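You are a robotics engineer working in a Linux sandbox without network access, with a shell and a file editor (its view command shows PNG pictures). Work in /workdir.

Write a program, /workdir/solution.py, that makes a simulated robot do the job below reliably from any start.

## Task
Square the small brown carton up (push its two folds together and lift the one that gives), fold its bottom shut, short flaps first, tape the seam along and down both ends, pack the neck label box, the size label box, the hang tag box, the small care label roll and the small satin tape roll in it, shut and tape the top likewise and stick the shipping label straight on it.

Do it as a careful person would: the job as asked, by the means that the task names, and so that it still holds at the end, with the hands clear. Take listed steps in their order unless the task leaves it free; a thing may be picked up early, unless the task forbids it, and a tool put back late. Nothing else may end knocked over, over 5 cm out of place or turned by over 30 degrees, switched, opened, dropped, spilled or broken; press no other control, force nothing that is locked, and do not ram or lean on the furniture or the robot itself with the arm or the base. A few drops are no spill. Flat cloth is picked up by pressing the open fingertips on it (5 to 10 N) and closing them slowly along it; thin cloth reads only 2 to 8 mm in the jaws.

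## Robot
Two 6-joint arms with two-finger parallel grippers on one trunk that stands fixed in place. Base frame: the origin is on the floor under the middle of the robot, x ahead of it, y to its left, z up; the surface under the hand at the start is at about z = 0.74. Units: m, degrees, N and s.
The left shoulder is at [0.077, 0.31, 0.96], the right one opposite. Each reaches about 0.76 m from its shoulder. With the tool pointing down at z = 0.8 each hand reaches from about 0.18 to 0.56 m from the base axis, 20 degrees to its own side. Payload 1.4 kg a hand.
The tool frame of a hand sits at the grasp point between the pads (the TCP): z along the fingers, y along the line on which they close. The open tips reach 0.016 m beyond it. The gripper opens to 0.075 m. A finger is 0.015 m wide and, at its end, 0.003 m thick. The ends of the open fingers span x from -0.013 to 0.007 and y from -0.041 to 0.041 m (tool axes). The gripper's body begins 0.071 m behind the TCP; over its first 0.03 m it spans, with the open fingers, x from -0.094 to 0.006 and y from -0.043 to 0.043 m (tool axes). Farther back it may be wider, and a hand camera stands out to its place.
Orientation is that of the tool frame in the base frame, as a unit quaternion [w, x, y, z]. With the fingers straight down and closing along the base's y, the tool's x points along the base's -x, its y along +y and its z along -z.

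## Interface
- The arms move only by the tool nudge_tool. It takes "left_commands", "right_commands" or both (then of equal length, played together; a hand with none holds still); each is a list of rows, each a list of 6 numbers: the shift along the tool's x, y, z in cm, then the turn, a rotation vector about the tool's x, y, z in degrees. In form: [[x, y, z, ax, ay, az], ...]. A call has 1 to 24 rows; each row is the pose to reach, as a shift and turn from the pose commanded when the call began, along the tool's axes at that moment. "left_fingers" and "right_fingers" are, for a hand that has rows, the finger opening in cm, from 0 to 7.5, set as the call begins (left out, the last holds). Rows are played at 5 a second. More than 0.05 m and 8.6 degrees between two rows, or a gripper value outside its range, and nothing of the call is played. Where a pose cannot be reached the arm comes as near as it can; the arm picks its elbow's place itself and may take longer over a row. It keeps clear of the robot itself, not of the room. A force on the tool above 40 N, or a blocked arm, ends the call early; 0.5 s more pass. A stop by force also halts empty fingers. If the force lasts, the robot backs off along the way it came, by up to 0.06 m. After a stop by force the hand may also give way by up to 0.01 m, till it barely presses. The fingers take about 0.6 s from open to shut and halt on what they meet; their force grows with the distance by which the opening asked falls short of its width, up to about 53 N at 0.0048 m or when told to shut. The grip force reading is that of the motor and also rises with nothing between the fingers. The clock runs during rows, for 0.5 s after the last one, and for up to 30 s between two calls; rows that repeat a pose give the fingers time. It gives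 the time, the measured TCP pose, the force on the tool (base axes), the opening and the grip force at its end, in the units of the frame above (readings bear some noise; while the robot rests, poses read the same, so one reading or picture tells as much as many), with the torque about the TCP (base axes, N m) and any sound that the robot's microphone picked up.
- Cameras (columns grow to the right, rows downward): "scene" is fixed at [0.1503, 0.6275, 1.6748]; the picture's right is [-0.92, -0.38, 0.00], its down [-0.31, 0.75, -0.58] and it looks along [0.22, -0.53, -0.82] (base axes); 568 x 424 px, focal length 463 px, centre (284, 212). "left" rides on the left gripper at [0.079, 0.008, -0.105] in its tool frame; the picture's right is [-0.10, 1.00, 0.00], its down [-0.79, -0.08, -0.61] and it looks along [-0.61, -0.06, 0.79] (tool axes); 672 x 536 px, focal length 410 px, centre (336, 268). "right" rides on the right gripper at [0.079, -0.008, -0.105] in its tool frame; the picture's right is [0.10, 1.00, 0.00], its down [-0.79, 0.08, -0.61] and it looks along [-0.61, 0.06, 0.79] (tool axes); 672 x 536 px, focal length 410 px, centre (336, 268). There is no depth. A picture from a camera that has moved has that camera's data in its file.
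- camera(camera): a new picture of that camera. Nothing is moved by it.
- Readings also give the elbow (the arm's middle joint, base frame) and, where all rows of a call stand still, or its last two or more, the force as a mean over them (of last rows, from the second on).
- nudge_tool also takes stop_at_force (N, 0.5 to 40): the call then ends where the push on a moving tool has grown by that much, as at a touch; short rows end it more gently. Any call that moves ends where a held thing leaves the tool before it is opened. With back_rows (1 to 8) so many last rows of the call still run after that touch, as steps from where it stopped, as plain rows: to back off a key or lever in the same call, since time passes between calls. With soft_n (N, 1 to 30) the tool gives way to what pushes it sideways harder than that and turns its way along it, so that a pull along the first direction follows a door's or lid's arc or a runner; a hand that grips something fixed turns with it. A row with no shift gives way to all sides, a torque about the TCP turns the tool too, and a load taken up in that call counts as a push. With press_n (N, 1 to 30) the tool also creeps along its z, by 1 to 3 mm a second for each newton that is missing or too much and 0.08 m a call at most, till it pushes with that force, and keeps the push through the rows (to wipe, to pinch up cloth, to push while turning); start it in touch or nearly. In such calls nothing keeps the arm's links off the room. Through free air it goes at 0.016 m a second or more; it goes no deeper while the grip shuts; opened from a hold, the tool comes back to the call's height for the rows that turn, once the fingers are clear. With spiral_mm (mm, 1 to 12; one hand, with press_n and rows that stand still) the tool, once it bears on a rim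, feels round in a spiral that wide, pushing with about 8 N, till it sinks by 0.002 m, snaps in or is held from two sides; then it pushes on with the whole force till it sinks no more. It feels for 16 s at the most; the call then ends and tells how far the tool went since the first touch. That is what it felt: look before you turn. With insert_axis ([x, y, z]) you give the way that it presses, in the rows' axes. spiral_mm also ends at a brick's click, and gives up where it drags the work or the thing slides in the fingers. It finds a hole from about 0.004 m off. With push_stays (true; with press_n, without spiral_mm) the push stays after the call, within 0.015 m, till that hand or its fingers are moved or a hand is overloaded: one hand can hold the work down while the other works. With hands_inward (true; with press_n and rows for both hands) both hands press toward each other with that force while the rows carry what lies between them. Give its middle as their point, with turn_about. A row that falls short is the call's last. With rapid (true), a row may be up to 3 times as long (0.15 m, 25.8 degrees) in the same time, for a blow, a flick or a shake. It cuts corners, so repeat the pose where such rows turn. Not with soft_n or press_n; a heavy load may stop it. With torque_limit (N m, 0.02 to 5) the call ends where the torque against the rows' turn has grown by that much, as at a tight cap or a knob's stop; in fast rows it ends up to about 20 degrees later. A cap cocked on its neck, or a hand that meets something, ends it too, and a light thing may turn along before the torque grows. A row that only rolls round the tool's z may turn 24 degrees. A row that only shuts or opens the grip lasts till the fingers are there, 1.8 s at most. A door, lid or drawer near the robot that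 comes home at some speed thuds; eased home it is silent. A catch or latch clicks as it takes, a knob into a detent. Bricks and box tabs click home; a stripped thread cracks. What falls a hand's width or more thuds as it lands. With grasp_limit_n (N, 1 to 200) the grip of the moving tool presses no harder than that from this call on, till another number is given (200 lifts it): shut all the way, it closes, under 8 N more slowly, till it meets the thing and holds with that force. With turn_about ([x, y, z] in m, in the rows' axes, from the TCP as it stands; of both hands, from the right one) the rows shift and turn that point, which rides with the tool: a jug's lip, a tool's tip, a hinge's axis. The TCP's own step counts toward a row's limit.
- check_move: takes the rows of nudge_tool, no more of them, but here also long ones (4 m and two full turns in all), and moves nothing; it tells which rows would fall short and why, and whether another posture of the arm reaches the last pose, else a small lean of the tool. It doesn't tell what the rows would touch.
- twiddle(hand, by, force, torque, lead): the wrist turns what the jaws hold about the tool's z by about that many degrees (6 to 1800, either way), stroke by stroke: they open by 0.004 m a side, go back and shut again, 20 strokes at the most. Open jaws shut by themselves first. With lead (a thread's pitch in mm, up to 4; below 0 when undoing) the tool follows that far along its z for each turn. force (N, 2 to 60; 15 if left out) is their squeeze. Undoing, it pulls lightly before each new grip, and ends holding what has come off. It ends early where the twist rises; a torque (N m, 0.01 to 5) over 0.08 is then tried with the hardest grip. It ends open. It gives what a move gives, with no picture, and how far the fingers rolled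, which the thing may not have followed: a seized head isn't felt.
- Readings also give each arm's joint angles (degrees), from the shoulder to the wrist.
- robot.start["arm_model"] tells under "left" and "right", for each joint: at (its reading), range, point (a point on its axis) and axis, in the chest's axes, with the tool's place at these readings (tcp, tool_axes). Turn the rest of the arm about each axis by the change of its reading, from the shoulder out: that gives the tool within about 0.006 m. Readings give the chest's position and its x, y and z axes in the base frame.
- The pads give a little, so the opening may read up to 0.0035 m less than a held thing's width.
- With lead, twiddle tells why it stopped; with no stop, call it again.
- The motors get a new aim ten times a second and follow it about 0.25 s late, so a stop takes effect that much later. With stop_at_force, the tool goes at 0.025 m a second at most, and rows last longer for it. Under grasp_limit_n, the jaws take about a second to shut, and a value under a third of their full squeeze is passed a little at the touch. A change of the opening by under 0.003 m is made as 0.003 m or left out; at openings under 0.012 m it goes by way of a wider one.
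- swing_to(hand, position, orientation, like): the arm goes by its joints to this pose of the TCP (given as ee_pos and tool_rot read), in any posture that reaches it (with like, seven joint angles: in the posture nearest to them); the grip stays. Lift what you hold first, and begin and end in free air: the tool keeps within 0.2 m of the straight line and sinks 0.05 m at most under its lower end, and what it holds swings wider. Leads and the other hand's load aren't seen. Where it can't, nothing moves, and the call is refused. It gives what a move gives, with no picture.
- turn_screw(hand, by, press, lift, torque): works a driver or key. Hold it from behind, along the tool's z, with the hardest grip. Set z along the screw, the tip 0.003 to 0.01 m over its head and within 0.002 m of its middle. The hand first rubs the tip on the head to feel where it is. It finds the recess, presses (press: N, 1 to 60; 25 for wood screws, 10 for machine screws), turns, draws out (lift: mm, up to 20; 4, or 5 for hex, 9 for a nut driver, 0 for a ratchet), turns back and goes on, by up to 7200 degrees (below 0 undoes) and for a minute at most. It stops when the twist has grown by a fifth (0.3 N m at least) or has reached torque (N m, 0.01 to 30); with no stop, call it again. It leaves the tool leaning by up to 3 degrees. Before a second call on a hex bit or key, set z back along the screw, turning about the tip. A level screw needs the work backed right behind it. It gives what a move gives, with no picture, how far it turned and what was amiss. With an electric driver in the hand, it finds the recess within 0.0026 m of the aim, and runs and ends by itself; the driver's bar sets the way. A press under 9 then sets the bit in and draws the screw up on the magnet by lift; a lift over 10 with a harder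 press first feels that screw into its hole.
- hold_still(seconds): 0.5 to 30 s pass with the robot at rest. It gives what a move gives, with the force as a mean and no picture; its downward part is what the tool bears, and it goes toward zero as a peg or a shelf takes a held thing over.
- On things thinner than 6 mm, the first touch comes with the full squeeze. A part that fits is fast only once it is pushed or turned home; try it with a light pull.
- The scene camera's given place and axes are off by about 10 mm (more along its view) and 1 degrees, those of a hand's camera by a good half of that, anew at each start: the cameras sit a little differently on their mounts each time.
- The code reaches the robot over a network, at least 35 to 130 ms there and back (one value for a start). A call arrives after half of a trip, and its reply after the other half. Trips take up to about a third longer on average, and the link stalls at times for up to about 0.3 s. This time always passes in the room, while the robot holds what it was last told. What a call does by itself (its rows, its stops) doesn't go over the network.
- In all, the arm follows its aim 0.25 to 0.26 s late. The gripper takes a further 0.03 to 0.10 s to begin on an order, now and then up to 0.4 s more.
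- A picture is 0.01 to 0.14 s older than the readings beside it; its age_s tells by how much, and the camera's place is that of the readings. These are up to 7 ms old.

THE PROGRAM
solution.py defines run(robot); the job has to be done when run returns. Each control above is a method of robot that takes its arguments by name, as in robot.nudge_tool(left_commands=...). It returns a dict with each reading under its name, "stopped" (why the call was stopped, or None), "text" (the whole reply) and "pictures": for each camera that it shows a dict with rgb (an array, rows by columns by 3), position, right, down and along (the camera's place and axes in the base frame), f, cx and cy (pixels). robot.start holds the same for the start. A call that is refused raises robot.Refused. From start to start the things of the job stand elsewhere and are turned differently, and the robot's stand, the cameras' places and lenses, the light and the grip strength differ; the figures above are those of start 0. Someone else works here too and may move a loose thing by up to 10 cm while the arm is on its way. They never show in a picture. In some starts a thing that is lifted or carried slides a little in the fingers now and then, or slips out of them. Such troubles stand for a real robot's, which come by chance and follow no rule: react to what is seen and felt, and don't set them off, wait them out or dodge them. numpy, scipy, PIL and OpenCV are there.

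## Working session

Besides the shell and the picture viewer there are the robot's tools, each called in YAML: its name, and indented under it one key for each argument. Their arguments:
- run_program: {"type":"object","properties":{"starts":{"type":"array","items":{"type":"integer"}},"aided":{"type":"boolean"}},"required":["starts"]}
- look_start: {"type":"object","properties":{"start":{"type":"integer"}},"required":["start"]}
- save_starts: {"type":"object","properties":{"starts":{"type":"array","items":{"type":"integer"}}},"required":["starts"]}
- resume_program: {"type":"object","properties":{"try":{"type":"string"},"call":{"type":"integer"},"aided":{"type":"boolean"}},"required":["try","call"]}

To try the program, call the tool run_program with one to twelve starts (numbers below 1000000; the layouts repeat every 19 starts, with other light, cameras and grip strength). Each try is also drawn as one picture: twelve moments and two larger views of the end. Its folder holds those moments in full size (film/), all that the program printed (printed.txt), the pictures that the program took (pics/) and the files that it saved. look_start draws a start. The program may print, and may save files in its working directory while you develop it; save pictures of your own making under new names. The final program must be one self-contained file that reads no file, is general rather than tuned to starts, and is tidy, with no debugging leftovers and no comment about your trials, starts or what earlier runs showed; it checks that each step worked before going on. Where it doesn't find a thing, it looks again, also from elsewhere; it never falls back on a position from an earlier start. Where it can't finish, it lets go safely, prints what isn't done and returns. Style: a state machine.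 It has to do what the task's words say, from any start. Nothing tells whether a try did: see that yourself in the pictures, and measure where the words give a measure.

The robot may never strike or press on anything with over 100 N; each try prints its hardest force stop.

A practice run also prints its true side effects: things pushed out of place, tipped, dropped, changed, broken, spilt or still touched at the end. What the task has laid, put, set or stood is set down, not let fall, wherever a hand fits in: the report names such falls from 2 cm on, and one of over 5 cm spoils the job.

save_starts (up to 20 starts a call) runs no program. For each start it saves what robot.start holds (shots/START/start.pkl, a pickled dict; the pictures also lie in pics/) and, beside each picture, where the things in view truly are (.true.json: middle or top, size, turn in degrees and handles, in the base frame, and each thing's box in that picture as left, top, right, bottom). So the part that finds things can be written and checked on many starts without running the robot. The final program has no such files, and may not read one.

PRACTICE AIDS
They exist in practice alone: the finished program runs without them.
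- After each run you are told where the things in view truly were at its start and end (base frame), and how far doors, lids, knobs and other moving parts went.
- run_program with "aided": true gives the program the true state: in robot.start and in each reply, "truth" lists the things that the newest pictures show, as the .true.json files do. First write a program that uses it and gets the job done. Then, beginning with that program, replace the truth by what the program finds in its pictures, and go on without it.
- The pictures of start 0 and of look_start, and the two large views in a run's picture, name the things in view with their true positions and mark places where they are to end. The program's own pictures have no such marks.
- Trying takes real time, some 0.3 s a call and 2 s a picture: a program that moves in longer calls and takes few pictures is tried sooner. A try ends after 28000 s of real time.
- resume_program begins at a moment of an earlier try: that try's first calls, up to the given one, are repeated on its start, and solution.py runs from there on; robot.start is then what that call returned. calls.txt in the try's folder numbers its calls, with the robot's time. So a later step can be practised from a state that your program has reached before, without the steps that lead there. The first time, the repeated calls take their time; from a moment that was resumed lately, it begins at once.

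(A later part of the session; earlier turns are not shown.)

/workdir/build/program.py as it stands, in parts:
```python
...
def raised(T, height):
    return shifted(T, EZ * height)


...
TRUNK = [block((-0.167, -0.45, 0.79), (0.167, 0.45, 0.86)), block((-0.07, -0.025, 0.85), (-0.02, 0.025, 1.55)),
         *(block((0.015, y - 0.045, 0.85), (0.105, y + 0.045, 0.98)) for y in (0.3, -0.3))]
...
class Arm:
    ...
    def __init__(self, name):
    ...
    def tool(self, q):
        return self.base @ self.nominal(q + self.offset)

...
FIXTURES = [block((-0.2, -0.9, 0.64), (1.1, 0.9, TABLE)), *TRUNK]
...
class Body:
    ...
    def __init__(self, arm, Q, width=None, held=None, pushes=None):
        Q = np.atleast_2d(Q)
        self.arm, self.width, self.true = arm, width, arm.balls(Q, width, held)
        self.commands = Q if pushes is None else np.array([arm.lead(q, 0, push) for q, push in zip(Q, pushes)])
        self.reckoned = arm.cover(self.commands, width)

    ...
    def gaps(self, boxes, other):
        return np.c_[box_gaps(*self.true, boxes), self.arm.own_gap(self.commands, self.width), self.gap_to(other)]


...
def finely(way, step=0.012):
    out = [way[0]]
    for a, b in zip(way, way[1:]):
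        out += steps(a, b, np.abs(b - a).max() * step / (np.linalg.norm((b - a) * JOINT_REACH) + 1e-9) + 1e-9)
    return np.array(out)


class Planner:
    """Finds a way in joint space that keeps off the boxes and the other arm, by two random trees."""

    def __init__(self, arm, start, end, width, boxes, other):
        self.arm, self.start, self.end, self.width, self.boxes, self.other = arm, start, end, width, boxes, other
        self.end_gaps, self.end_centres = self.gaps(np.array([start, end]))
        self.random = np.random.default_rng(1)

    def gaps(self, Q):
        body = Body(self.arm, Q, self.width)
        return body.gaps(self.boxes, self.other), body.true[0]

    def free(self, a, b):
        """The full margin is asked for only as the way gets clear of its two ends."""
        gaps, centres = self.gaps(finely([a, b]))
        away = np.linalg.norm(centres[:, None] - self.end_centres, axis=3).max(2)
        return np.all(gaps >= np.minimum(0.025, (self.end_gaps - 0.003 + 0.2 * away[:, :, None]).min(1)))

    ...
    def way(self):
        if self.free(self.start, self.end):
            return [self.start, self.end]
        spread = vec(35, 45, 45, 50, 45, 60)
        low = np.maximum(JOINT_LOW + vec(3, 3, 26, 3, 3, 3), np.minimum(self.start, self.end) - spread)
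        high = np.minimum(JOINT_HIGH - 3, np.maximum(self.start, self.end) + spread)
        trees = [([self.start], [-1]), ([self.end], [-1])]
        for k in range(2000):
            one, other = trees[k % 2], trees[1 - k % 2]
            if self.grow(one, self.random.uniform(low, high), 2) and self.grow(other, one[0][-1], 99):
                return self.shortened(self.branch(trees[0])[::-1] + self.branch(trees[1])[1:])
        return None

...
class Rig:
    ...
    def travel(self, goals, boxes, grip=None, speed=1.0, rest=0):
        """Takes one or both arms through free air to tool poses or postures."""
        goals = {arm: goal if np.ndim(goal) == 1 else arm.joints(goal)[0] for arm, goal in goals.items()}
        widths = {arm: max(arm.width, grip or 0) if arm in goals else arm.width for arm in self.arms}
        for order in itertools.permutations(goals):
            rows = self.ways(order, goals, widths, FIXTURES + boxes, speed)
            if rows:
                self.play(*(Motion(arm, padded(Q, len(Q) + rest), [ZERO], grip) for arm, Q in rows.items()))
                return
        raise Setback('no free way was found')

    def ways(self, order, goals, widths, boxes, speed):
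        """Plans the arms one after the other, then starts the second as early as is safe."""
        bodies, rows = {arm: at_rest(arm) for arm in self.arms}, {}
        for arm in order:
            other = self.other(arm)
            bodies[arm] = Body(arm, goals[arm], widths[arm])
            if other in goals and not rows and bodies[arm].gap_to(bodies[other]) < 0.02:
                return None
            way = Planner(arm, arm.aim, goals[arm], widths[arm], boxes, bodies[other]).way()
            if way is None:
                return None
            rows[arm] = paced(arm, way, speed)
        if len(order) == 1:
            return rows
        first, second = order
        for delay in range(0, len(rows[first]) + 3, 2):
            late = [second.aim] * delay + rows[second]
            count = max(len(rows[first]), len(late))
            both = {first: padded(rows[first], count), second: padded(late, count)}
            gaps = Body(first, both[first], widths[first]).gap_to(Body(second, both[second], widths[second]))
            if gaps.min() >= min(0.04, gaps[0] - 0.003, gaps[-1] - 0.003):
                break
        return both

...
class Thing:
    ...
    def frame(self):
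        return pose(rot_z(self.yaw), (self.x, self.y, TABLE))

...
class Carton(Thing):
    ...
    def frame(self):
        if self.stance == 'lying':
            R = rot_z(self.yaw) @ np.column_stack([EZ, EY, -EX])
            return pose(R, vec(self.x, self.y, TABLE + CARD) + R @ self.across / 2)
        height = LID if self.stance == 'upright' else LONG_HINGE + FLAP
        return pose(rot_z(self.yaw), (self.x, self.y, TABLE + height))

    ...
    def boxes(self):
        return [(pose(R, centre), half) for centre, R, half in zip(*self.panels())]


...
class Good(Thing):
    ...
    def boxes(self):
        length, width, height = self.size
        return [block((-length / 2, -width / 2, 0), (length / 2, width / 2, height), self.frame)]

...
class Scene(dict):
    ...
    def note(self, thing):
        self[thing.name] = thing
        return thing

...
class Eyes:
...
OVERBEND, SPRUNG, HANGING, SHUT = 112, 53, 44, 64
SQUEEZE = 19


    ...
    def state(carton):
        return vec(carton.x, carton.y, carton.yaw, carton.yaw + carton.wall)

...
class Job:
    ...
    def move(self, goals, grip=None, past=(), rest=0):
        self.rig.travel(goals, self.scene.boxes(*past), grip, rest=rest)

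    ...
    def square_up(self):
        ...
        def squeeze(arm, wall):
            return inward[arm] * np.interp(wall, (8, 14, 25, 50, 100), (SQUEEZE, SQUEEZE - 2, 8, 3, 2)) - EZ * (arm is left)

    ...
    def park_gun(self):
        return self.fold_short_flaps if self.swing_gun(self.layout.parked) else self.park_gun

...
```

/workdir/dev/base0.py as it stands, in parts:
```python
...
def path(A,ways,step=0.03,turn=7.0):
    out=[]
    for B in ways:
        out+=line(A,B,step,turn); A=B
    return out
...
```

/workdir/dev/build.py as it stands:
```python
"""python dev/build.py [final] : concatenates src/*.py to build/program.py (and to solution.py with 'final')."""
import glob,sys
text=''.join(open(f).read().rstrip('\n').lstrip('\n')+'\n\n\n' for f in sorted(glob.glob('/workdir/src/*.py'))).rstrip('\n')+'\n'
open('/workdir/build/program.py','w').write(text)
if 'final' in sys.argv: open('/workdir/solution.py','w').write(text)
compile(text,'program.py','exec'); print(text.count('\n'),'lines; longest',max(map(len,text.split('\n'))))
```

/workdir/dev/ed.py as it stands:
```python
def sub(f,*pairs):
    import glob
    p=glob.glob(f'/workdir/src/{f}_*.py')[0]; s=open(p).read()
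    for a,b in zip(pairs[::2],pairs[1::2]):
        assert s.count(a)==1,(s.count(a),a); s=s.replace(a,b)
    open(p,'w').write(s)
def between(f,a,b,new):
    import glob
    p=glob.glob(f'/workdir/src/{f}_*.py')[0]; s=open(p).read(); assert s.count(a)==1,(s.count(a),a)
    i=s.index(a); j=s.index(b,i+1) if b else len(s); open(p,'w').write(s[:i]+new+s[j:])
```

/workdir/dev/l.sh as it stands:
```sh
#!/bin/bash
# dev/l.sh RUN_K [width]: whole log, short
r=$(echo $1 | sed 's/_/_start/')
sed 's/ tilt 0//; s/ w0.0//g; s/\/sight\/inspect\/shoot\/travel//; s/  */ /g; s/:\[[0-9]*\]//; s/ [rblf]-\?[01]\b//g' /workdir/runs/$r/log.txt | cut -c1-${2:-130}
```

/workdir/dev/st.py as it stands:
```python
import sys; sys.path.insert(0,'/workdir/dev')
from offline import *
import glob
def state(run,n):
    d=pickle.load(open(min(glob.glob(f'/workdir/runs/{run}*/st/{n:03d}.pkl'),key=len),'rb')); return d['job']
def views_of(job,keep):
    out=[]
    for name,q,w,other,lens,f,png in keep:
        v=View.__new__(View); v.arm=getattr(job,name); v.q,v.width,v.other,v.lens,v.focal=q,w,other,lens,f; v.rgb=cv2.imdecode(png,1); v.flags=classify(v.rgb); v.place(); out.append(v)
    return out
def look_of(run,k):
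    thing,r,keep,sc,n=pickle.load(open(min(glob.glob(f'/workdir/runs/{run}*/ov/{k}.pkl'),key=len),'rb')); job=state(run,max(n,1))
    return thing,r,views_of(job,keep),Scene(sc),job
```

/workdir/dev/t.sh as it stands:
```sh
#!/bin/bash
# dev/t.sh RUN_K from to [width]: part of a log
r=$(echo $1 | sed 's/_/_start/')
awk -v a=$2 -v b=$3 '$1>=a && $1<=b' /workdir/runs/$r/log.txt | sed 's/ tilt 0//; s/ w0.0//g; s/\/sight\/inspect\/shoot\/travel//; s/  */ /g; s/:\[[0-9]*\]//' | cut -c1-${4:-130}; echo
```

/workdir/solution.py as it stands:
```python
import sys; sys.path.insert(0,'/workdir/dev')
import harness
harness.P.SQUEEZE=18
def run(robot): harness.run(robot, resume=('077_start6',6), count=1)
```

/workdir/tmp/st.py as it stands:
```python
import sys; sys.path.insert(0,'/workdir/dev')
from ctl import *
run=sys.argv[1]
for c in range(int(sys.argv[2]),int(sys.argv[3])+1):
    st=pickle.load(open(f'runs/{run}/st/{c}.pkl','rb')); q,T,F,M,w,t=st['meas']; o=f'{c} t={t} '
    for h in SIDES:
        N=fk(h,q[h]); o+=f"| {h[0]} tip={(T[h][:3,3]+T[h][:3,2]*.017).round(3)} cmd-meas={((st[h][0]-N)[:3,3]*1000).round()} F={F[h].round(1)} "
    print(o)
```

```bash
cd /workdir; dev/l.sh 079_6
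```

```text
 86 156 STATE 6 square_up
 87 160 square_up/travel L lag(-0,1,-3) R lag(-1,2,-3) | err (2,3,0) 1 W2
 88 161 square_up L lag(-5,-0,3) F[-2, 1, 6] R lag(-4,-1,0) F[2, 0, 6] | err (2,3,0) 1 W2
 89 162 square_up L lag(-5,0,3) F[-1, 0, 10] R lag(-3,-1,-0) F[5, 2, 10] | err (2,3,0) 1 W2
 90 163 square_up L lag(-3,-4,0) F[7, 4, -2] R lag(-3,0,-0) F[-10, -9, 3] | err (2,2,0) -0 W2
 91 166 square_up L lag(-5,-7,1) F[7, 19, -1] R lag(-3,6,0) F[-12, -24, 2] | err (2,2,0) 1 W2
 92 167 square_up L lag(-5,-8,1) F[5, 19, -3] R lag(-1,5,-4) F[2, -16, -3] | err (2,2,0) 1 W7
 93 168 square_up L lag(-5,-8,0) F[7, 17, -2] R lag(1,4,-0) F[10, -7, -1] | err (3,1,0) 1 W14
 94 170 square_up L lag(-4,-5,0) F[-10, 4, 4] R lag(2,1,-0) F[-2, -7, -3] | err (3,1,0) 1 W24
 95 172 square_up L lag(-4,-4,1) F[-9, 0, 4] R lag(1,-9,-4) F[-10, -10, -1] | err (3,2,0) 1 W45
 96 177 square_up L lag(-3,-2,2) F[-10, -4, 5] R lag(-2,3,1) F[-8, -9, 0] | err (3,3,5) 1 tilt 1 W113
 98 183 square_up R lag(-4,-3,-5) F[6, 4, 2] | err (3,3,0) 1 W56
 99 185 square_up L lag(3,3,-4) F[1, 0, -5] R lag(0,-1,-4) F[10, 4, 1] | err (3,3,0) 1 W56
 99 185 STATE 7 review_tube
```

```bash
cd /workdir && python - <<'E'
import sys; sys.path.insert(0,'dev')
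from ed import *
sub('k',"(SQUEEZE, SQUEEZE - 2, 8, 3, 2))","(21, 19, 8, 3, 2))")
sub('i',"\nSQUEEZE = 19","")
E
python dev/build.py
dev/t.sh 077_8 102 108 150; dev/t.sh 077_8 186 200 150;  dev/t.sh 077_8 236 242 150; grep LAYOUT runs/077_start8/log.txt
```

```text
2668 lines; longest 119
102 172 fit q0.76 hang tag box (702,-95) 28.5 | err (-6,-7) z758 -0 [ov22]
102 172 STATE 5 clear_space
103 176 clear_space/relocate/pick/travel L lag(-7,-1,-4) R lag(-1,-0,-0) | err (0,0,0) 0 W2 l0 f0 b0
104 176 fit q0.00 care label roll (535,102) -22.6 | err (81,22) z756 19 [ov23]
104 176 find q0.00 care label roll (535,102) -22.6 | err (81,22) z756 19 [ov24]
105 178 clear_space/relocate/pick/look L lag(-2,2,-3) | err (0,0,0) 0 W2 l0 f0 b0
106 178 fit q0.00 care label roll (535,102) -22.6 | err (81,22) z756 19 [ov25]
106 178 find q0.78 care label roll (619,127) -22.6 | err (-3,-3) z756 19 [ov26]
106 178 PRINT clear_space: the care label roll is not where it was
107 179 let_go L lag(-2,2,-3) F[8, -3, 1] w75.1 R lag(-2,-0,-1) F[5, -1, 3] w74.5 | err (0,0,0) 0 W2 l0 f0 b0
108 180 let_go/lift L lag(1,0,-13) F[-6, 2, -3] w75.1 | err (0,0,0) 0 W2 l0 f0 b0

186 338 fit q0.78 carton (429,-19) 43.7 inverted w90 n0 f0 r0 l0 | err (-1,2,-1) -0 tilt 90 l0 b-5 f0 W90 r0 [ov38]
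186 338 STATE 17 bring_to_station
186 338 STATE 18 park_gun
187 342 park_gun/swing_gun/look R lag(-2,1,-1) | err (-1,2,-1) -0 tilt 90 l0 b-5 f0 W90 r0
188 342 fit q0.89 tape gun (579,-511) 7.7 | err (-3,-0) z769 -0 [ov39]
189 347 park_gun/swing_gun/travel R lag(-2,4,-2) | err (-1,2,-1) -0 tilt 90 l0 b-5 f0 W90 r0
190 349 park_gun/swing_gun R lag(-4,3,-4) F[1, 0, 3] w49.7 | err (-1,2,-1) -0 tilt 90 l0 b-5 f0 W90 r0
191 350 park_gun/swing_gun R lag(-2,2,-5) F[-1, 1, 4] w21.9 | err (-1,2,-1) -0 tilt 90 l0 b-5 f0 W90 r0
192 353 park_gun/swing_gun R lag(-4,-2,-4) F[1, 0, 4] w21.9 | err (-1,2,-1) -0 tilt 90 l0 b-5 f0 W90 r0
193 354 park_gun/swing_gun R lag(-3,-0,-5) F[0, 0, 2] w49.7 | err (-1,2,-1) -0 tilt 90 l0 b-5 f0 W90 r0
194 356 park_gun/swing_gun/lift R lag(0,-2,-3) F[0, 1, -4] w49.7 | err (-1,2,-1) -0 tilt 90 l0 b-5 f0 W90 r0
194 356 STATE 19 park_gun
194 356 PRINT park_gun: no free way was found
195 366 let_go L lag(2,2,-0) F[-6, 0, -3] w74.5 R lag(-1,-1,-1) F[1, 0, -3] w64.8 | err (-1,2,-1) -0 tilt 90 l0 b-5 f0 W90 r0
196 367 let_go/lift L lag(4,1,1) F[-8, 1, -7] w74.5 | err (-1,2,-1) -0 tilt 90 l0 b-5 f0 r0 W90
197 368 let_go/lift R lag(-3,1,-13) F[-8, 6, -2] w64.8 | err (-1,2,-1) -0 tilt 90 l0 b-5 f0 r0 W90
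197 368 STATE 20 park_gun
197 368 PRINT park_gun: no free way was found
198 378 let_go L lag(1,2,-0) F[-7, 0, -6] w74.5 R lag(-4,2,-9) F[-10, 8, -2] w74.8 | err (-1,2,-1) -0 tilt 90 l0 b-5 f0 r0 W90
199 380 let_go/lift L lag(1,1,-1) F[1, -2, -3] w74.5 | err (-1,2,-1) -0 tilt 90 l0 b-5 f0 r0 W90
200 381 let_go/lift R lag(-2,1,2) F[10, -7, 3] w74.8 | err (-1,2,-1) -0 tilt 90 l0 b-5 f0 r0 W90
200 381 STATE 21 park_gun

236 461 fold_near_flap/press L lag(1,-4,-2) F[-9, 0, 7] | err (10,7,-1) -0 tilt 90 r90 l90 f90 b90 W88
237 462 fold_near_flap L lag(1,-3,-3) F[-6, -1, 11] R lag(2,2,3) F[-14, -1, -4] | err (10,7,-1) -0 tilt 90 l90 f90 r90 b85 W88
238 466 fold_near_flap/look R lag(-0,1,-2) | err (10,7,-1) -0 tilt 90 l90 f90 b85 W88 r90
239 466 fit q0.88 carton (435,-11) 48.4 inverted w87 n90 f92 r90 l90 | err (0,2,-1) -2 tilt 90 l90 f90 b85 W88 r90 [ov43]
239 466 STATE 25 tape
240 470 tape/look R lag(-2,-2,-4) | err (0,2,-1) -2 tilt 90 l90 f90 b85 W88 r90
241 470 fit q0.82 tape gun (498,-529) 48.6 | [ov44]
241 470 PRINT tape: no free way was found
242 479 let_go L lag(2,-9,8) F[2, -2, 3] w14.9 R lag(-1,-2,-4) F[-8, -3, 0] w75.1 | err (-1,1,-1) -2 tilt 90 f82 l90 b81 W88 r90

 56    91 LAYOUT (460,30) -3.0 lyi (430,-20) 43.0 in (450,10) 0.0 inve (450,-20) 43.0 up tape gun (500,-525) 48.9
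```

```bash
cd /workdir && cat src/e_models.py
```

```text
# ------------------------------------------------------------------------------------ the things of the job

class Colour(enum.IntFlag):
    FLOOR, TABLE, CARD, TAPE, RED, PINK, GREEN, YELLOW, BLUE, WHITE, DARK = (1 << k for k in range(11))


@dataclass(frozen=True)
class Thing:
    """Something on the table: solids are its shape, marks the part of that in its colour, boxes what arms avoid."""
    x: float
    y: float
    yaw: float
    other_colours, period = Colour.WHITE, 180

    @property
    def frame(self):
        return pose(rot_z(self.yaw), (self.x, self.y, TABLE))

    @property
    def place(self):
        return vec(self.x, self.y, self.yaw)

    def placed(self, place):
        return replace(self, x=float(place[0]), y=float(place[1]), yaw=float(place[2]))

    def at(self, *point):
        return apply(self.frame, vec(*point))

    def over(self, *point):
        """A point in level axes that start on the table under the thing."""
        return vec(self.x, self.y, TABLE) + rot_z(self.yaw) @ point

    def toward(self, direction):
        return rot_z(self.yaw) @ direction

    def solids(self):
        return [corners(box) for box in self.boxes()]

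    def marks(self):
        return self.solids()

    def turns(self, point):
        """The ways in which it may be turned if it stands at a point."""
        return range(-self.period // 2, self.period // 2, 20)

    def unknowns(self, spreads):
        """What a fit may vary, and by about how much."""
        return spreads

    def points(self):
        return np.vstack(self.marks())


LENGTH, WIDTH, CARD, FLAP = 0.22, 0.15, 0.0035, 0.0765
LONG_HINGE, SHORT_HINGE, LID = 0.0505, 0.0465, 0.0523
FLAPS = {'near': -EX, 'right': -EY, 'far': EX, 'left': EY}


@dataclass(frozen=True)
class Carton(Thing):
    """A tube of four walls with a flap at either end of each.

    Its frame sits in the middle of the tube: y along the seam to the left, z toward the end that is being
    worked on. The stance is 'lying' (on a long wall, whose middle is x and y), 'inverted' (on its open top
    flaps) or 'upright'. wall is the angle at the corners of the tube; a flap is at 90 when it is shut.
    """
    stance: str = 'lying'
    wall: float = 2.0
    near: float = 0.0
    right: float = 0.0
    far: float = 0.0
    left: float = 0.0
    name, colour, other_colours = 'carton', Colour.CARD | Colour.TAPE, Colour.DARK

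    @property
    def across(self):
        return vec(sin(self.wall), -cos(self.wall), 0) * WIDTH

    def frame(self):
        if self.stance == 'lying':
            R = rot_z(self.yaw) @ np.column_stack([EZ, EY, -EX])
            return pose(R, vec(self.x, self.y, TABLE + CARD) + R @ self.across / 2)
        height = LID if self.stance == 'upright' else LONG_HINGE + FLAP
        return pose(rot_z(self.yaw), (self.x, self.y, TABLE + height))

    def shut(self):
        return replace(self, **dict.fromkeys(FLAPS, 90.0))

    def opened(self):
        return replace(self, **dict.fromkeys(FLAPS, 0.0))

    def turned_over(self):
        """It has much the same outline either way up: bottom shut and up, or top open and up."""
        if self.stance == 'inverted':
            return replace(self.opened(), stance='upright', wall=180 - self.wall)
        return replace(self.shut(), stance='inverted', wall=180 - self.wall)

    def unknowns(self, spreads):
        return spreads if self.stance == 'lying' else {'wall': 2.5, **spreads}

    def panels(self):
        """Middles, axes and half sizes of the four walls, the four upper and the four lower flaps."""
        along = np.array([-EY, unit(self.across), EY, -unit(self.across)])
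        out = np.cross(along, EZ)
        middle = np.array([-self.across, -EY * LENGTH, self.across, EY * LENGTH]) / 2
        half, hinge = vec(LENGTH, WIDTH, LENGTH, WIDTH) / 2, vec(LONG_HINGE, SHORT_HINGE, LONG_HINGE, SHORT_HINGE)
        ones = np.ones(4)
        parts = [(middle + out * CARD / 2, np.tile(EZ, (4, 1)), out, half, hinge)]
        lower = 90.0 * ones if self.stance == 'upright' else 0 * ones
        for up, angles in ((EZ, vec(self.near, self.right, self.far, self.left)), (-EZ, lower)):
            c, s = cos(angles)[:, None], sin(angles)[:, None]
            way, face = up * c - out * s, out * c + up * s
            parts.append((middle + out * CARD / 2 + np.outer(hinge, up) + way * FLAP / 2, way, face,
                          half - 0.00275, ones * FLAP / 2))
        centres, ways, faces, lengths, heights = (np.concatenate(column) for column in zip(*parts))
        R = self.frame[:3, :3] @ np.stack([np.cross(ways, faces), ways, faces], 2)
        return apply(self.frame, centres), R, np.column_stack([lengths, heights, np.full(12, CARD / 2)])

    def solids(self):
        centres, R, halves = self.panels()
        return list(centres[:, None] + (SIGNS * halves[:, None]) @ R.transpose(0, 2, 1))

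    def boxes(self):
        return [(pose(R, centre), half) for centre, R, half in zip(*self.panels())]


@dataclass(frozen=True)
class Good(Thing):
    """A box or a roll to be packed; base is the height of its underside."""
    name: str = ''
    size: tuple = ()
    colour: Colour = Colour.WHITE
    round: bool = False
    base: float = TABLE

    @property
    def frame(self):
        return pose(rot_z(self.yaw), (self.x, self.y, self.base))

    def boxes(self):
        length, width, height = self.size
        return [block((-length / 2, -width / 2, 0), (length / 2, width / 2, height), self.frame)]

    def solids(self):
        if self.round:
            return [apply(self.frame, cylinder(0, 0, self.size[0] / 2, 0, self.size[2]))]
        return super().solids()

    def turns(self, point):
        return [self.yaw] if self.round else super().turns(point)

    def unknowns(self, spreads):
        return {key: spread for key, spread in spreads.items() if key != 'yaw' or not self.round}

    def balls(self, tool):
        """Balls that cover it, in the frame of a tool that holds it."""
        points = apply(inverse(tool), lattice([(T, half - 0.012) for T, half in self.boxes()], 0.04))
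        return np.c_[points, np.full(len(points), 0.014)]


class PrintedRoll(Good):
    """A roll whose own colour is too like the table's; it is known by the mouth of its card core."""

    def marks(self):
        return [apply(self.frame, cylinder(0, 0, 0.0222, self.size[2], self.size[2]))]


GOODS = (Good(0, 0, 0, 'neck label box', (0.09, 0.05, 0.034), Colour.GREEN),
         Good(0, 0, 0, 'size label box', (0.075, 0.045, 0.03), Colour.YELLOW),
         Good(0, 0, 0, 'hang tag box', (0.095, 0.052, 0.036), Colour.BLUE),
         PrintedRoll(0, 0, 0, 'care label roll', (0.055, 0.055, 0.032), Colour.CARD, True),
         Good(0, 0, 0, 'satin tape roll', (0.055, 0.055, 0.032), Colour.PINK, True))


@dataclass(frozen=True)
class Gun(Thing):
    """The tape gun, lying on its side; its frame is in its middle, with x from the handle to the roller."""
    name, colour, other_colours, period = 'tape gun', Colour.RED | Colour.PINK, Colour.TAPE | Colour.CARD, 360

    @property
    def frame(self):
        return pose(rot_z(self.yaw), (self.x, self.y, TABLE + 0.029))

    def marks(self):
        return [corners(block((-0.151, -0.03, -0.012), (-0.023, -0.008, 0.012), self.frame)),
                apply(self.frame, cylinder(0.038, 0.008, 0.037, 0.025, 0.025))]

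    def boxes(self):
        return [block(low, high, self.frame) for low, high in (
            ((-0.154, -0.03, -0.029), (-0.01, -0.008, 0.018)), ((-0.017, -0.047, -0.029), (0.093, 0.063, 0.029)),
            ((0.06, -0.063, -0.029), (0.154, 0.0, 0.027)))]


@dataclass(frozen=True)
class Label(Thing):
    """The shipping label; x runs from the end that overhangs the feeder to the end that lies on it."""
    z: float = TABLE + 0.075
    name, colour = 'shipping label', Colour.WHITE

    @property
    def frame(self):
        return pose(rot_z(self.yaw), (self.x, self.y, self.z))

    def boxes(self):
        return [block((-0.0513, -0.033, 0), (0.0513, 0.033, 0), self.frame)]


@dataclass(frozen=True)
class Feeder(Thing):
    """What the label lies on; it has the label's place."""
    name, colour = 'label feeder', Colour.DARK

    def boxes(self):
        return [block((-0.027, -0.06, 0), (0.093, 0.06, 0.075), self.frame)]


@dataclass(frozen=True)
class Board(Thing):
    """The instruction board, which leans back along x from the middle of its foot."""
    name, colour, other_colours, period = 'board', Colour.WHITE, ~Colour.WHITE, 360

    def marks(self):
        return [corners(self.slab(0.003))]

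    def boxes(self):
        return [self.slab(0.15)]

    def turns(self, point):
        return azimuth(point) + np.arange(-40, 41, 20)

    def slab(self, thickness):
        return block((0, -0.213, 0), (thickness, 0.213, 0.341), self.frame @ pose(rot(EY, 29.7), ZERO))


class Scene(dict):
    """The things on the table by name, as they were last seen or left."""

    def note(self, thing):
        self[thing.name] = thing
        return thing

    def others(self, *things):
        return [other for other in self.values() if all(other.name != thing.name for thing in things)]

    def boxes(self, *without):
        return [box for other in self.others(*without) for box in other.boxes()]
```

```bash
cd /workdir && sed -n '/^def viewpoints/,/^$/p' src/*.py; sed -n '/^def viewpoints/,/^class\|^def [a-u]/p' src/f_vision.py src/g_fitting.py | tail -32; cat dev/dry3.py
```

```text
def viewpoints(arm, points, distances, elevations, boxes, other):
    """Many postures from which the arm's camera looks at the points, and the share of them that each shows."""
    others, other_radii = other.true
    random, count = np.random.default_rng(2), 15000
    target = (points.min(0) + points.max(0)) / 2
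    bearing, elevation = random.uniform(0, 360, count), random.uniform(*elevations, count)
    sight = np.column_stack([cos(bearing) * cos(elevation), sin(bearing) * cos(elevation), -sin(elevation)])
    side = unit(np.cross(sight, random.normal(size=(count, 3))))
    aimed = np.stack([side, np.cross(sight, side), sight], 2)
    cameras = np.tile(np.eye(4), (count, 1, 1))
    cameras[:, :3, :3] = aimed @ turned(np.outer(random.uniform(-23, -8, count), EX))
    cameras[:, :3, 3] = target - sight * random.uniform(*distances, count)[:, None]
    Q, room = arm.postures(cameras @ inverse(arm.lens @ arm.mount))
    usual = (room > 5) & (np.abs(Q[:, 0] - 15) < 60) & (Q[:, 1] > -30)
    Q, cameras = Q[usual][:500], cameras[usual][:500]
    gaps = Body(arm, Q, OPEN).gaps(FIXTURES + boxes, other)
    free = (gaps.min(1) > 0.03) & (gaps[:, -1] > 0.04)
    Q, cameras = Q[free], cameras[free]
    shown = lookup(hand_mask(arm, OPEN) == 0, project(cameras, arm.focal, points))
    rays = points - cameras[:, None, :3, 3]
    for centre, radius in zip(others[0, ::3], other_radii[::3]):
        offsets = centre - cameras[:, None, :3, 3]
        t = np.clip((offsets * rays).sum(-1) / (rays ** 2).sum(-1), 0, 1)
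        shown &= np.linalg.norm(offsets - t[..., None] * rays, axis=-1) > radius + 0.012
    return Q, cameras, shown.mean(1)

def viewpoints(arm, points, distances, elevations, boxes, other):
    """Many postures from which the arm's camera looks at the points, and the share of them that each shows."""
    others, other_radii = other.true
    random, count = np.random.default_rng(2), 15000
    target = (points.min(0) + points.max(0)) / 2
    bearing, elevation = random.uniform(0, 360, count), random.uniform(*elevations, count)
    sight = np.column_stack([cos(bearing) * cos(elevation), sin(bearing) * cos(elevation), -sin(elevation)])
    side = unit(np.cross(sight, random.normal(size=(count, 3))))
    aimed = np.stack([side, np.cross(sight, side), sight], 2)
    cameras = np.tile(np.eye(4), (count, 1, 1))
    cameras[:, :3, :3] = aimed @ turned(np.outer(random.uniform(-23, -8, count), EX))
    cameras[:, :3, 3] = target - sight * random.uniform(*distances, count)[:, None]
    Q, room = arm.postures(cameras @ inverse(arm.lens @ arm.mount))
    usual = (room > 5) & (np.abs(Q[:, 0] - 15) < 60) & (Q[:, 1] > -30)
    Q, cameras = Q[usual][:500], cameras[usual][:500]
    gaps = Body(arm, Q, OPEN).gaps(FIXTURES + boxes, other)
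    free = (gaps.min(1) > 0.03) & (gaps[:, -1] > 0.04)
    Q, cameras = Q[free], cameras[free]
    shown = lookup(hand_mask(arm, OPEN) == 0, project(cameras, arm.focal, points))
    rays = points - cameras[:, None, :3, 3]
    for centre, radius in zip(others[0, ::3], other_radii[::3]):
        offsets = centre - cameras[:, None, :3, 3]
        t = np.clip((offsets * rays).sum(-1) / (rays ** 2).sum(-1), 0, 1)
        shown &= np.linalg.norm(offsets - t[..., None] * rays, axis=-1) > radius + 0.012
    return Q, cameras, shown.mean(1)


# -------------------------------------------------------------------------------- fitting models to pictures

def filled(mask):
"""python dev/dry3.py K.. : whole Job on an ideal fake robot, scenes from tmp/sceneK.pkl; looks return what is expected."""
import sys,os,time,traceback; sys.path.insert(0,'/workdir/dev'); sys.path.insert(0,'/workdir/build')
import program as P
from dry2 import *
np.set_printoptions(suppress=True,precision=3,linewidth=200)
class Fake3(Fake):
    block=None; pics=0
    def nudge_tool(s,**k):
        for h in s.T:
            if k.get(h+'_fingers')==0 and s.block: k[h+'_fingers']=s.block*100
        return super().nudge_tool(**k)
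    def reply(s):
        r=super().reply()
        if s.rig:
            for a in s.rig.arms: pass
        return r
def dry(k,verbose=True):
    R=Fake3(k%19); job=P.Job(R); R.rig=job.rig; sc,tb=pickle.load(open(f'/workdir/tmp/scene{k}.pkl','rb'))
    def survey():
        job.scene.update(sc); return tb
    job.eyes.survey=survey
    def photo(arm): R.pics+=1; return type('V',(),dict(camera=arm.tool(arm.aim)@arm.lens,arm=arm))()
    job.rig.photograph=photo
    job.eyes.match=lambda states,views,spreads: job.scene.note(states[0])
    def share(points,aside,normal,arm):
        job.eyes.shoot({arm: points}, job.scene.boxes(), (0.2, 0.36), (20, 85), side=3 * unit(normal + EZ)); return 1.0
    job.eyes.taped=share
    play=job.rig.play
    def ideal(*m,**o):
        play(*m,**o); job.rig.sounds.append('rip')
        for a in job.arms: a.q=a.aim
    job.rig.play=ideal
    take=job.take
    def take2(arm,T,width,*a,**kw):
        R.block=width
        try: take(arm,T,width,*a,**kw)
        finally: R.block=None
    job.take=take2
    req=P.require
    def require(c,t):
        if not c and not any(w in t for w in ('missed','slid off','no label')): req(c,t)
    P.require=require
    out=[]; n=0
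    def pr(*a):
        print(*a); e=sys.exc_info()[2]
        if e: print('   ',[(f.name,f.line[:70]) for f in traceback.extract_tb(e)[1:3]])
    P.print=pr
    while job.state:
        name=job.state.__name__; t0,c0=R.t,time.process_time(); b=sum(job.setbacks.values())
        job.step(); out.append(f'{name} {R.t-t0:.0f}s/{time.process_time()-c0:.1f}')
        if name=='survey':
            L=job.layout; print(k,'blank',L.blank.place,'bottom',L.bottom.place,'spit',L.spit.place,'top',L.top.place,'gun',sc['tape gun'].place,'->',L.parked.place)
        if sum(job.setbacks.values())>b: n+=1
        if n>=2: break
    P.require=req
    if verbose: print(k,', '.join(out))
    print(k,'time',round(R.t),'calls',R.calls,'pics',R.pics,'done',len(job.done)); return job
if __name__=='__main__':
    for k in sys.argv[1:]:
        if k.isdigit():
            try: dry(int(k),'-q' not in sys.argv)
            except Exception: traceback.print_exc(limit=-3)
```

```bash
cd /workdir && cat > tmp/nofree.py <<'E'
import sys; sys.path.insert(0,'/workdir/dev')
from st import *
import program as P
np.set_printoptions(suppress=True,precision=3,linewidth=200)
def test(run,n,fn):
    job=state(run,n); rig=job.rig
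    class Stop(Exception): pass
    def play(*m,**o): raise Stop
    rig.play=play
    way0=P.Planner.way
    def way(pl):
        t=time.time(); w=way0(pl); 
        print('start',pl.start.round(),'end',pl.end.round(),'gaps',pl.end_gaps.min(1),pl.end_gaps.argmin(1),pl.end_gaps.shape,'->',w and len(w),round(time.time()-t,1))
        print('  tcp',pl.arm.tool(pl.start)[:3,3],pl.arm.tool(pl.end)[:3,3]); test.pl=pl
        return w
    P.Planner.way=way
    try: fn(job)
    except Stop: pass
    except Setback as e: print(e)
    P.Planner.way=way0
    return job
if __name__=='__main__':
    import time
    job=test('077_start8',19,lambda j:j.park_gun())
    print([(k,len(v.boxes())) for k,v in job.scene.items()]); print(test.pl.end_gaps)
    print(job.scene['board'],job.scene['label feeder'],job.scene['tape gun'])
E
sed -i 's/^import sys; sys.path/import time,sys; sys.path/' tmp/nofree.py; python tmp/nofree.py
```

```text
start [-37.  62.  45.  74.  75. -85.] end [-23.  31.  75.  63. 105. -84.] gaps [0.023 0.039] [4 4] (2, 30) -> None 8.4
  tcp [ 0.458 -0.602  0.826] [ 0.439 -0.555  0.961]
no free way was found
[('carton', 12), ('board', 1), ('tape gun', 3), ('shipping label', 1), ('neck label box', 1), ('size label box', 1), ('hang tag box', 1), ('satin tape roll', 1), ('care label roll', 1), ('label feeder', 1)]
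[[0.068 0.11  0.344 0.584 0.023 0.329 0.334 0.465 0.373 0.312 0.318 0.462 0.364 0.361 0.36  0.473 0.407 0.455 0.034 0.06  0.116 0.265 0.707 0.762 0.432 0.842 0.757 0.265 0.027 0.403]
 [0.194 0.155 0.294 0.544 0.039 0.283 0.284 0.406 0.359 0.279 0.279 0.4   0.341 0.321 0.319 0.434 0.403 0.452 0.161 0.148 0.196 0.287 0.695 0.72  0.421 0.831 0.75  0.297 0.042 0.359]]
Board(x=np.float64(0.8146896794803822), y=np.float64(-0.03084942199682606), yaw=2.525984810306435) Feeder(x=np.float64(0.7891593791960938), y=np.float64(-0.37146586798013626), yaw=-2.4237295027406844) Gun(x=np.float64(0.4999999999999999), y=np.float64(-0.5249999999999998), yaw=np.float64(48.91644913563135))
```

```bash
cd /workdir && cat > tmp/nofree2.py <<'E'
import sys; sys.path.insert(0,'/workdir/tmp')
from nofree import *
job=test('077_start8',19,lambda j:j.park_gun()); pl=test.pl
Q=finely([pl.start,pl.end]); gaps,c=pl.gaps(Q)
away=np.linalg.norm(c[:,None]-pl.end_centres,axis=3).max(2)
need=np.minimum(0.025,(pl.end_gaps-0.003+0.2*away[:,:,None]).min(1))
for k in range(len(Q)): print(k,gaps[k,[4,18,28]],need[k,[4,18,28]],np.flatnonzero(gaps[k]<need[k]))
job=test('077_start8',25,lambda j:(j.scene.note(j.scene['tape gun']),j.move({j.right: raised(j.scene['tape gun'].frame@TAPING_GRIP,0.06)},0.05)))
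print(test.pl.end_gaps)
E
python tmp/nofree2.py
```

```text
start [-37.  62.  45.  74.  75. -85.] end [-23.  31.  75.  63. 105. -84.] gaps [0.023 0.039] [4 4] (2, 30) -> None 8.3
  tcp [ 0.458 -0.602  0.826] [ 0.439 -0.555  0.961]
no free way was found
0 [0.023 0.034 0.027] [0.02  0.025 0.024] []
1 [0.023 0.037 0.027] [0.021 0.025 0.025] []
2 [0.023 0.04  0.027] [0.023 0.025 0.025] []
3 [0.024 0.044 0.028] [0.024 0.025 0.025] [4]
4 [0.024 0.048 0.028] [0.025 0.025 0.025] [4]
5 [0.024 0.052 0.028] [0.025 0.025 0.025] [4]
6 [0.025 0.056 0.029] [0.025 0.025 0.025] [4]
7 [0.025 0.06  0.029] [0.025 0.025 0.025] []
8 [0.026 0.064 0.03 ] [0.025 0.025 0.025] []
9 [0.026 0.069 0.03 ] [0.025 0.025 0.025] []
10 [0.027 0.073 0.031] [0.025 0.025 0.025] []
11 [0.028 0.077 0.031] [0.025 0.025 0.025] []
12 [0.028 0.082 0.032] [0.025 0.025 0.025] []
13 [0.029 0.086 0.032] [0.025 0.025 0.025] []
14 [0.029 0.091 0.033] [0.025 0.025 0.025] []
15 [0.03  0.095 0.033] [0.025 0.025 0.025] []
16 [0.031 0.1   0.034] [0.025 0.025 0.025] []
17 [0.031 0.104 0.034] [0.025 0.025 0.025] []
18 [0.032 0.109 0.035] [0.025 0.025 0.025] []
19 [0.033 0.114 0.036] [0.025 0.025 0.025] []
20 [0.034 0.118 0.036] [0.025 0.025 0.025] []
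21 [0.034 0.123 0.037] [0.025 0.025 0.025] []
22 [0.035 0.128 0.038] [0.025 0.025 0.025] []
23 [0.036 0.133 0.038] [0.025 0.025 0.025] []
24 [0.036 0.137 0.039] [0.025 0.025 0.025] []
25 [0.037 0.142 0.04 ] [0.025 0.025 0.025] []
26 [0.037 0.147 0.04 ] [0.025 0.025 0.025] []
27 [0.038 0.152 0.041] [0.025 0.025 0.025] []
28 [0.039 0.156 0.041] [0.025 0.025 0.025] []
29 [0.039 0.161 0.042] [0.025 0.025 0.025] []
start [ 67.  -1.  93.  79. 122. -16.] end [-38.  62.  46.  74.  87.  95.] gaps [0.051 0.018] [ 4 19] (2, 30) -> None 7.8
  tcp [ 0.25  -0.097  1.067] [ 0.49  -0.566  0.824]
no free way was found
[[0.289 0.171 0.119 0.277 0.051 0.163 0.24  0.285 0.169 0.163 0.203 0.225 0.168 0.244 0.312 0.345 0.244 0.624 0.531 0.472 0.518 0.568 0.472 0.579 0.466 0.601 0.538 0.579 0.054 0.087]
 [0.067 0.109 0.345 0.585 0.023 0.343 0.352 0.453 0.374 0.344 0.353 0.399 0.352 0.376 0.373 0.471 0.408 0.411 0.032 0.018 0.092 0.232 0.708 0.736 0.399 0.843 0.758 0.241 0.027 0.387]]
```

```bash
cd /workdir && python - <<'E'
import sys; sys.path.insert(0,'dev')
from ed import *
sub('c',"""    def __init__(self, arm, start, end, width, boxes, other):
        self.arm, self.start, self.end, self.width, self.boxes, self.other = arm, start, end, width, boxes, other
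        self.end_gaps, self.end_centres = self.gaps(np.array([start, end]))
""","""    def __init__(self, arm, end, width, boxes, other, margin):
        self.arm, self.start, self.end, self.width, self.boxes, self.other = arm, arm.aim, end, width, boxes, other
        self.margins = margin * np.r_[1, [0.6] * len(TRUNK), [1] * len(boxes[len(FIXTURES):]), 0.6, 1]
        self.end_gaps, self.end_centres = self.gaps(np.array([self.start, end]))
""","""        return np.all(gaps >= np.minimum(0.025, (self.end_gaps - 0.003 + 0.2 * away[:, :, None]).min(1)))""",
"""        allowed = (self.end_gaps - 0.003 + 8 * self.margins * away[:, :, None]).min(1)
        return np.all(gaps >= np.minimum(self.margins, allowed))""",
"for k in range(2000):","for k in range(1200):")
sub('d',"""        for order in itertools.permutations(goals):
            rows = self.ways(order, goals, widths, FIXTURES + boxes, speed)""","""        for margin, order in itertools.product((0.025, 0.015, 0.006), itertools.permutations(goals)):
            rows = self.ways(order, goals, widths, FIXTURES + boxes, margin, speed)""",
"def ways(self, order, goals, widths, boxes, speed):","def ways(self, order, goals, widths, boxes, margin, speed):",
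"Planner(arm, arm.aim, goals[arm], widths[arm], boxes, bodies[other])","Planner(arm, goals[arm], widths[arm], boxes, bodies[other], margin)")
E
grep -n "speed" src/*.py | grep -v "^src/d_rig\|^src/c_pl"; python dev/build.py; python tmp/nofree2.py | grep -v "^[0-9]"
```

```text
2670 lines; longest 119
start [-37.  62.  45.  74.  75. -85.] end [-23.  31.  75.  63. 105. -84.] gaps [0.023 0.039] [4 4] (2, 30) -> 2 0.0
  tcp [ 0.458 -0.602  0.826] [ 0.439 -0.555  0.961]
start [ 67.  -1.  93.  79. 122. -16.] end [-38.  62.  46.  74.  87.  95.] gaps [0.051 0.018] [ 4 19] (2, 30) -> 9 0.4
  tcp [ 0.25  -0.097  1.067] [ 0.49  -0.566  0.824]
[[0.289 0.171 0.119 0.277 0.051 0.163 0.24  0.285 0.169 0.163 0.203 0.225 0.168 0.244 0.312 0.345 0.244 0.624 0.531 0.472 0.518 0.568 0.472 0.579 0.466 0.601 0.538 0.579 0.054 0.087]
 [0.067 0.109 0.345 0.585 0.023 0.343 0.352 0.453 0.374 0.344 0.353 0.399 0.352 0.376 0.373 0.471 0.408 0.411 0.032 0.018 0.092 0.232 0.708 0.736 0.399 0.843 0.758 0.241 0.027 0.387]]
```

```bash
cd /workdir && dev/t.sh 077_17 376 405 150; grep LAYOUT runs/077_start17/log.txt
```

```text
376 523 fold_short_flaps/look L lag(0,-1,-2) | err (-7,8,-1) 1 tilt 90 r65 l0 f0 b-6 W88
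377 523 fit q0.85 carton (403,27) 45.0 inverted w88 n0 f-8 r64 l0 | err (-1,1,-1) -1 tilt 90 r65 l0 f0 b-6 W88 [ov57]
379 530 fold_short_flaps/begin_fold/travel R lag(4,1,-4) | err (-1,1,-1) -1 tilt 90 l0 W88 b-6 f0 r65
380 532 fold_short_flaps/begin_fold R lag(0,2,-3) F[-7, -3, -2] | err (5,-2,-1) -1 tilt 90 l2 W88 f0 b-6 r65
381 534 fold_short_flaps/press R lag(0,-2,-9) F[-11, -4, 0] | err (7,-5,-1) 0 tilt 90 l65 f0 W88 b-6 r65
382 536 fold_short_flaps/press R lag(-7,6,5) F[-1, 2, 10] | err (13,-12,-1) 0 tilt 90 l93 W89 f0 b-6 r86
383 537 fold_short_flaps R lag(-13,2,7) F[7, 4, 5] | err (13,-12,-1) 0 tilt 90 l94 W89 f0 b-6 r80
383 537 STATE 19 fold_far_flap
385 545 fold_far_flap/begin_fold/travel L lag(-1,0,-4) | err (14,-12,-1) 0 tilt 90 l95 W89 f0 b-6 r79
386 546 fold_far_flap/begin_fold L lag(-3,3,-3) F[6, -1, 2] | err (14,-12,-1) 0 tilt 90 l95 W89 f0 b-5 r79
387 548 fold_far_flap/press L lag(-7,5,-8) F[5, 2, 9] | err (12,-17,-1) -2 tilt 90 l97 W92 f0 b26 r81
388 550 fold_far_flap/press L lag(4,18,5) F[-1, 3, 10] | err (11,-18,-1) -3 tilt 90 l98 W92 f-0 b35 r82
389 552 fold_far_flap R lag(-0,-1,-4) F[11, 6, 4] | err (13,-57,-1) 8 tilt 90 l72 W89 b11 f-0 r79
390 553 fold_far_flap/press L lag(-29,16,-55) F[-1, -2, 4] | err (13,-57,-1) 8 tilt 90 W89 l72 b11 f-0 r79
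390 553 PRINT fold_far_flap: the far flap did not fold
391 555 let_go L lag(-8,7,-22) F[0, 0, -2] w15.0 R lag(-3,-1,-5) F[-2, -1, -2] w15.0 | err (14,-58,-1) 7 tilt 90 l72 W89 b11 f-0 r79
392 556 let_go/lift L lag(1,-2,3) F[1, 1, -5] w15.0 | err (18,-51,-1) 4 tilt 90 l71 f-0 b10 W89 r79
393 557 let_go/lift R lag(-1,-1,3) F[4, 3, 0] w15.0 | err (18,-51,-1) 4 tilt 90 l71 b10 f-0 W89 r79
393 557 STATE 20 review_flaps
394 560 review_flaps/look L lag(-1,-2,-3) R lag(-0,0,-4) | err (18,-51,-1) 4 tilt 90 f-0 l71 r79 b10 W89
396 560 fit q0.86 carton (415,-22) 48.5 inverted w89 n-1 f11 r92 l92 | err (1,2,-1) 1 tilt 90 f-0 l71 r79 b10 W89 [ov58]
396 560 STATE 21 fold_short_flaps
398 567 fold_short_flaps/travel L lag(-1,-0,-1) | err (1,2,-1) 1 tilt 90 f-0 r79 b10 l71 W89
400 575 fold_short_flaps/begin_fold/travel R lag(-0,-2,-3) | err (1,2,-1) 1 tilt 90 r79 f-0 b10 l71 W89
401 576 fold_short_flaps/begin_fold R lag(-3,0,-3) F[4, 4, 0] | err (1,2,-1) 1 tilt 90 r79 f-0 b10 l71 W89
402 578 fold_short_flaps/press R lag(-15,-6,-21) F[0, -3, 3] | err (0,2,-1) 1 tilt 90 r79 f-0 b10 l71
402 578 PRINT fold_short_flaps: the right flap did not fold
403 579 let_go L lag(-1,-1,-2) F[-4, -3, -4] w75.0 R lag(-11,-8,-16) F[-3, -4, -1] w15.0 | err (-3,0,-1) -0 tilt 90 r80 f-0 b10 l69
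404 580 let_go/lift L lag(2,-0,-2) F[-4, -3, -4] w75.0 | err (-3,0,-1) -0 tilt 90 r80 f-0 b10 l69
405 582 let_go/lift R lag(-1,0,-1) F[0, 1, -3] w15.0 | err (-3,0,-1) -0 tilt 90 r80 b10 f-0 l69 W89
405 582 STATE 22 review_flaps

254   300 LAYOUT (440,10) -3.0 lyi (410,20) 43.0 inv (390,10) 0.0 inve (410,-20) 43.0 up tape gun (400,-575) 37.0
```

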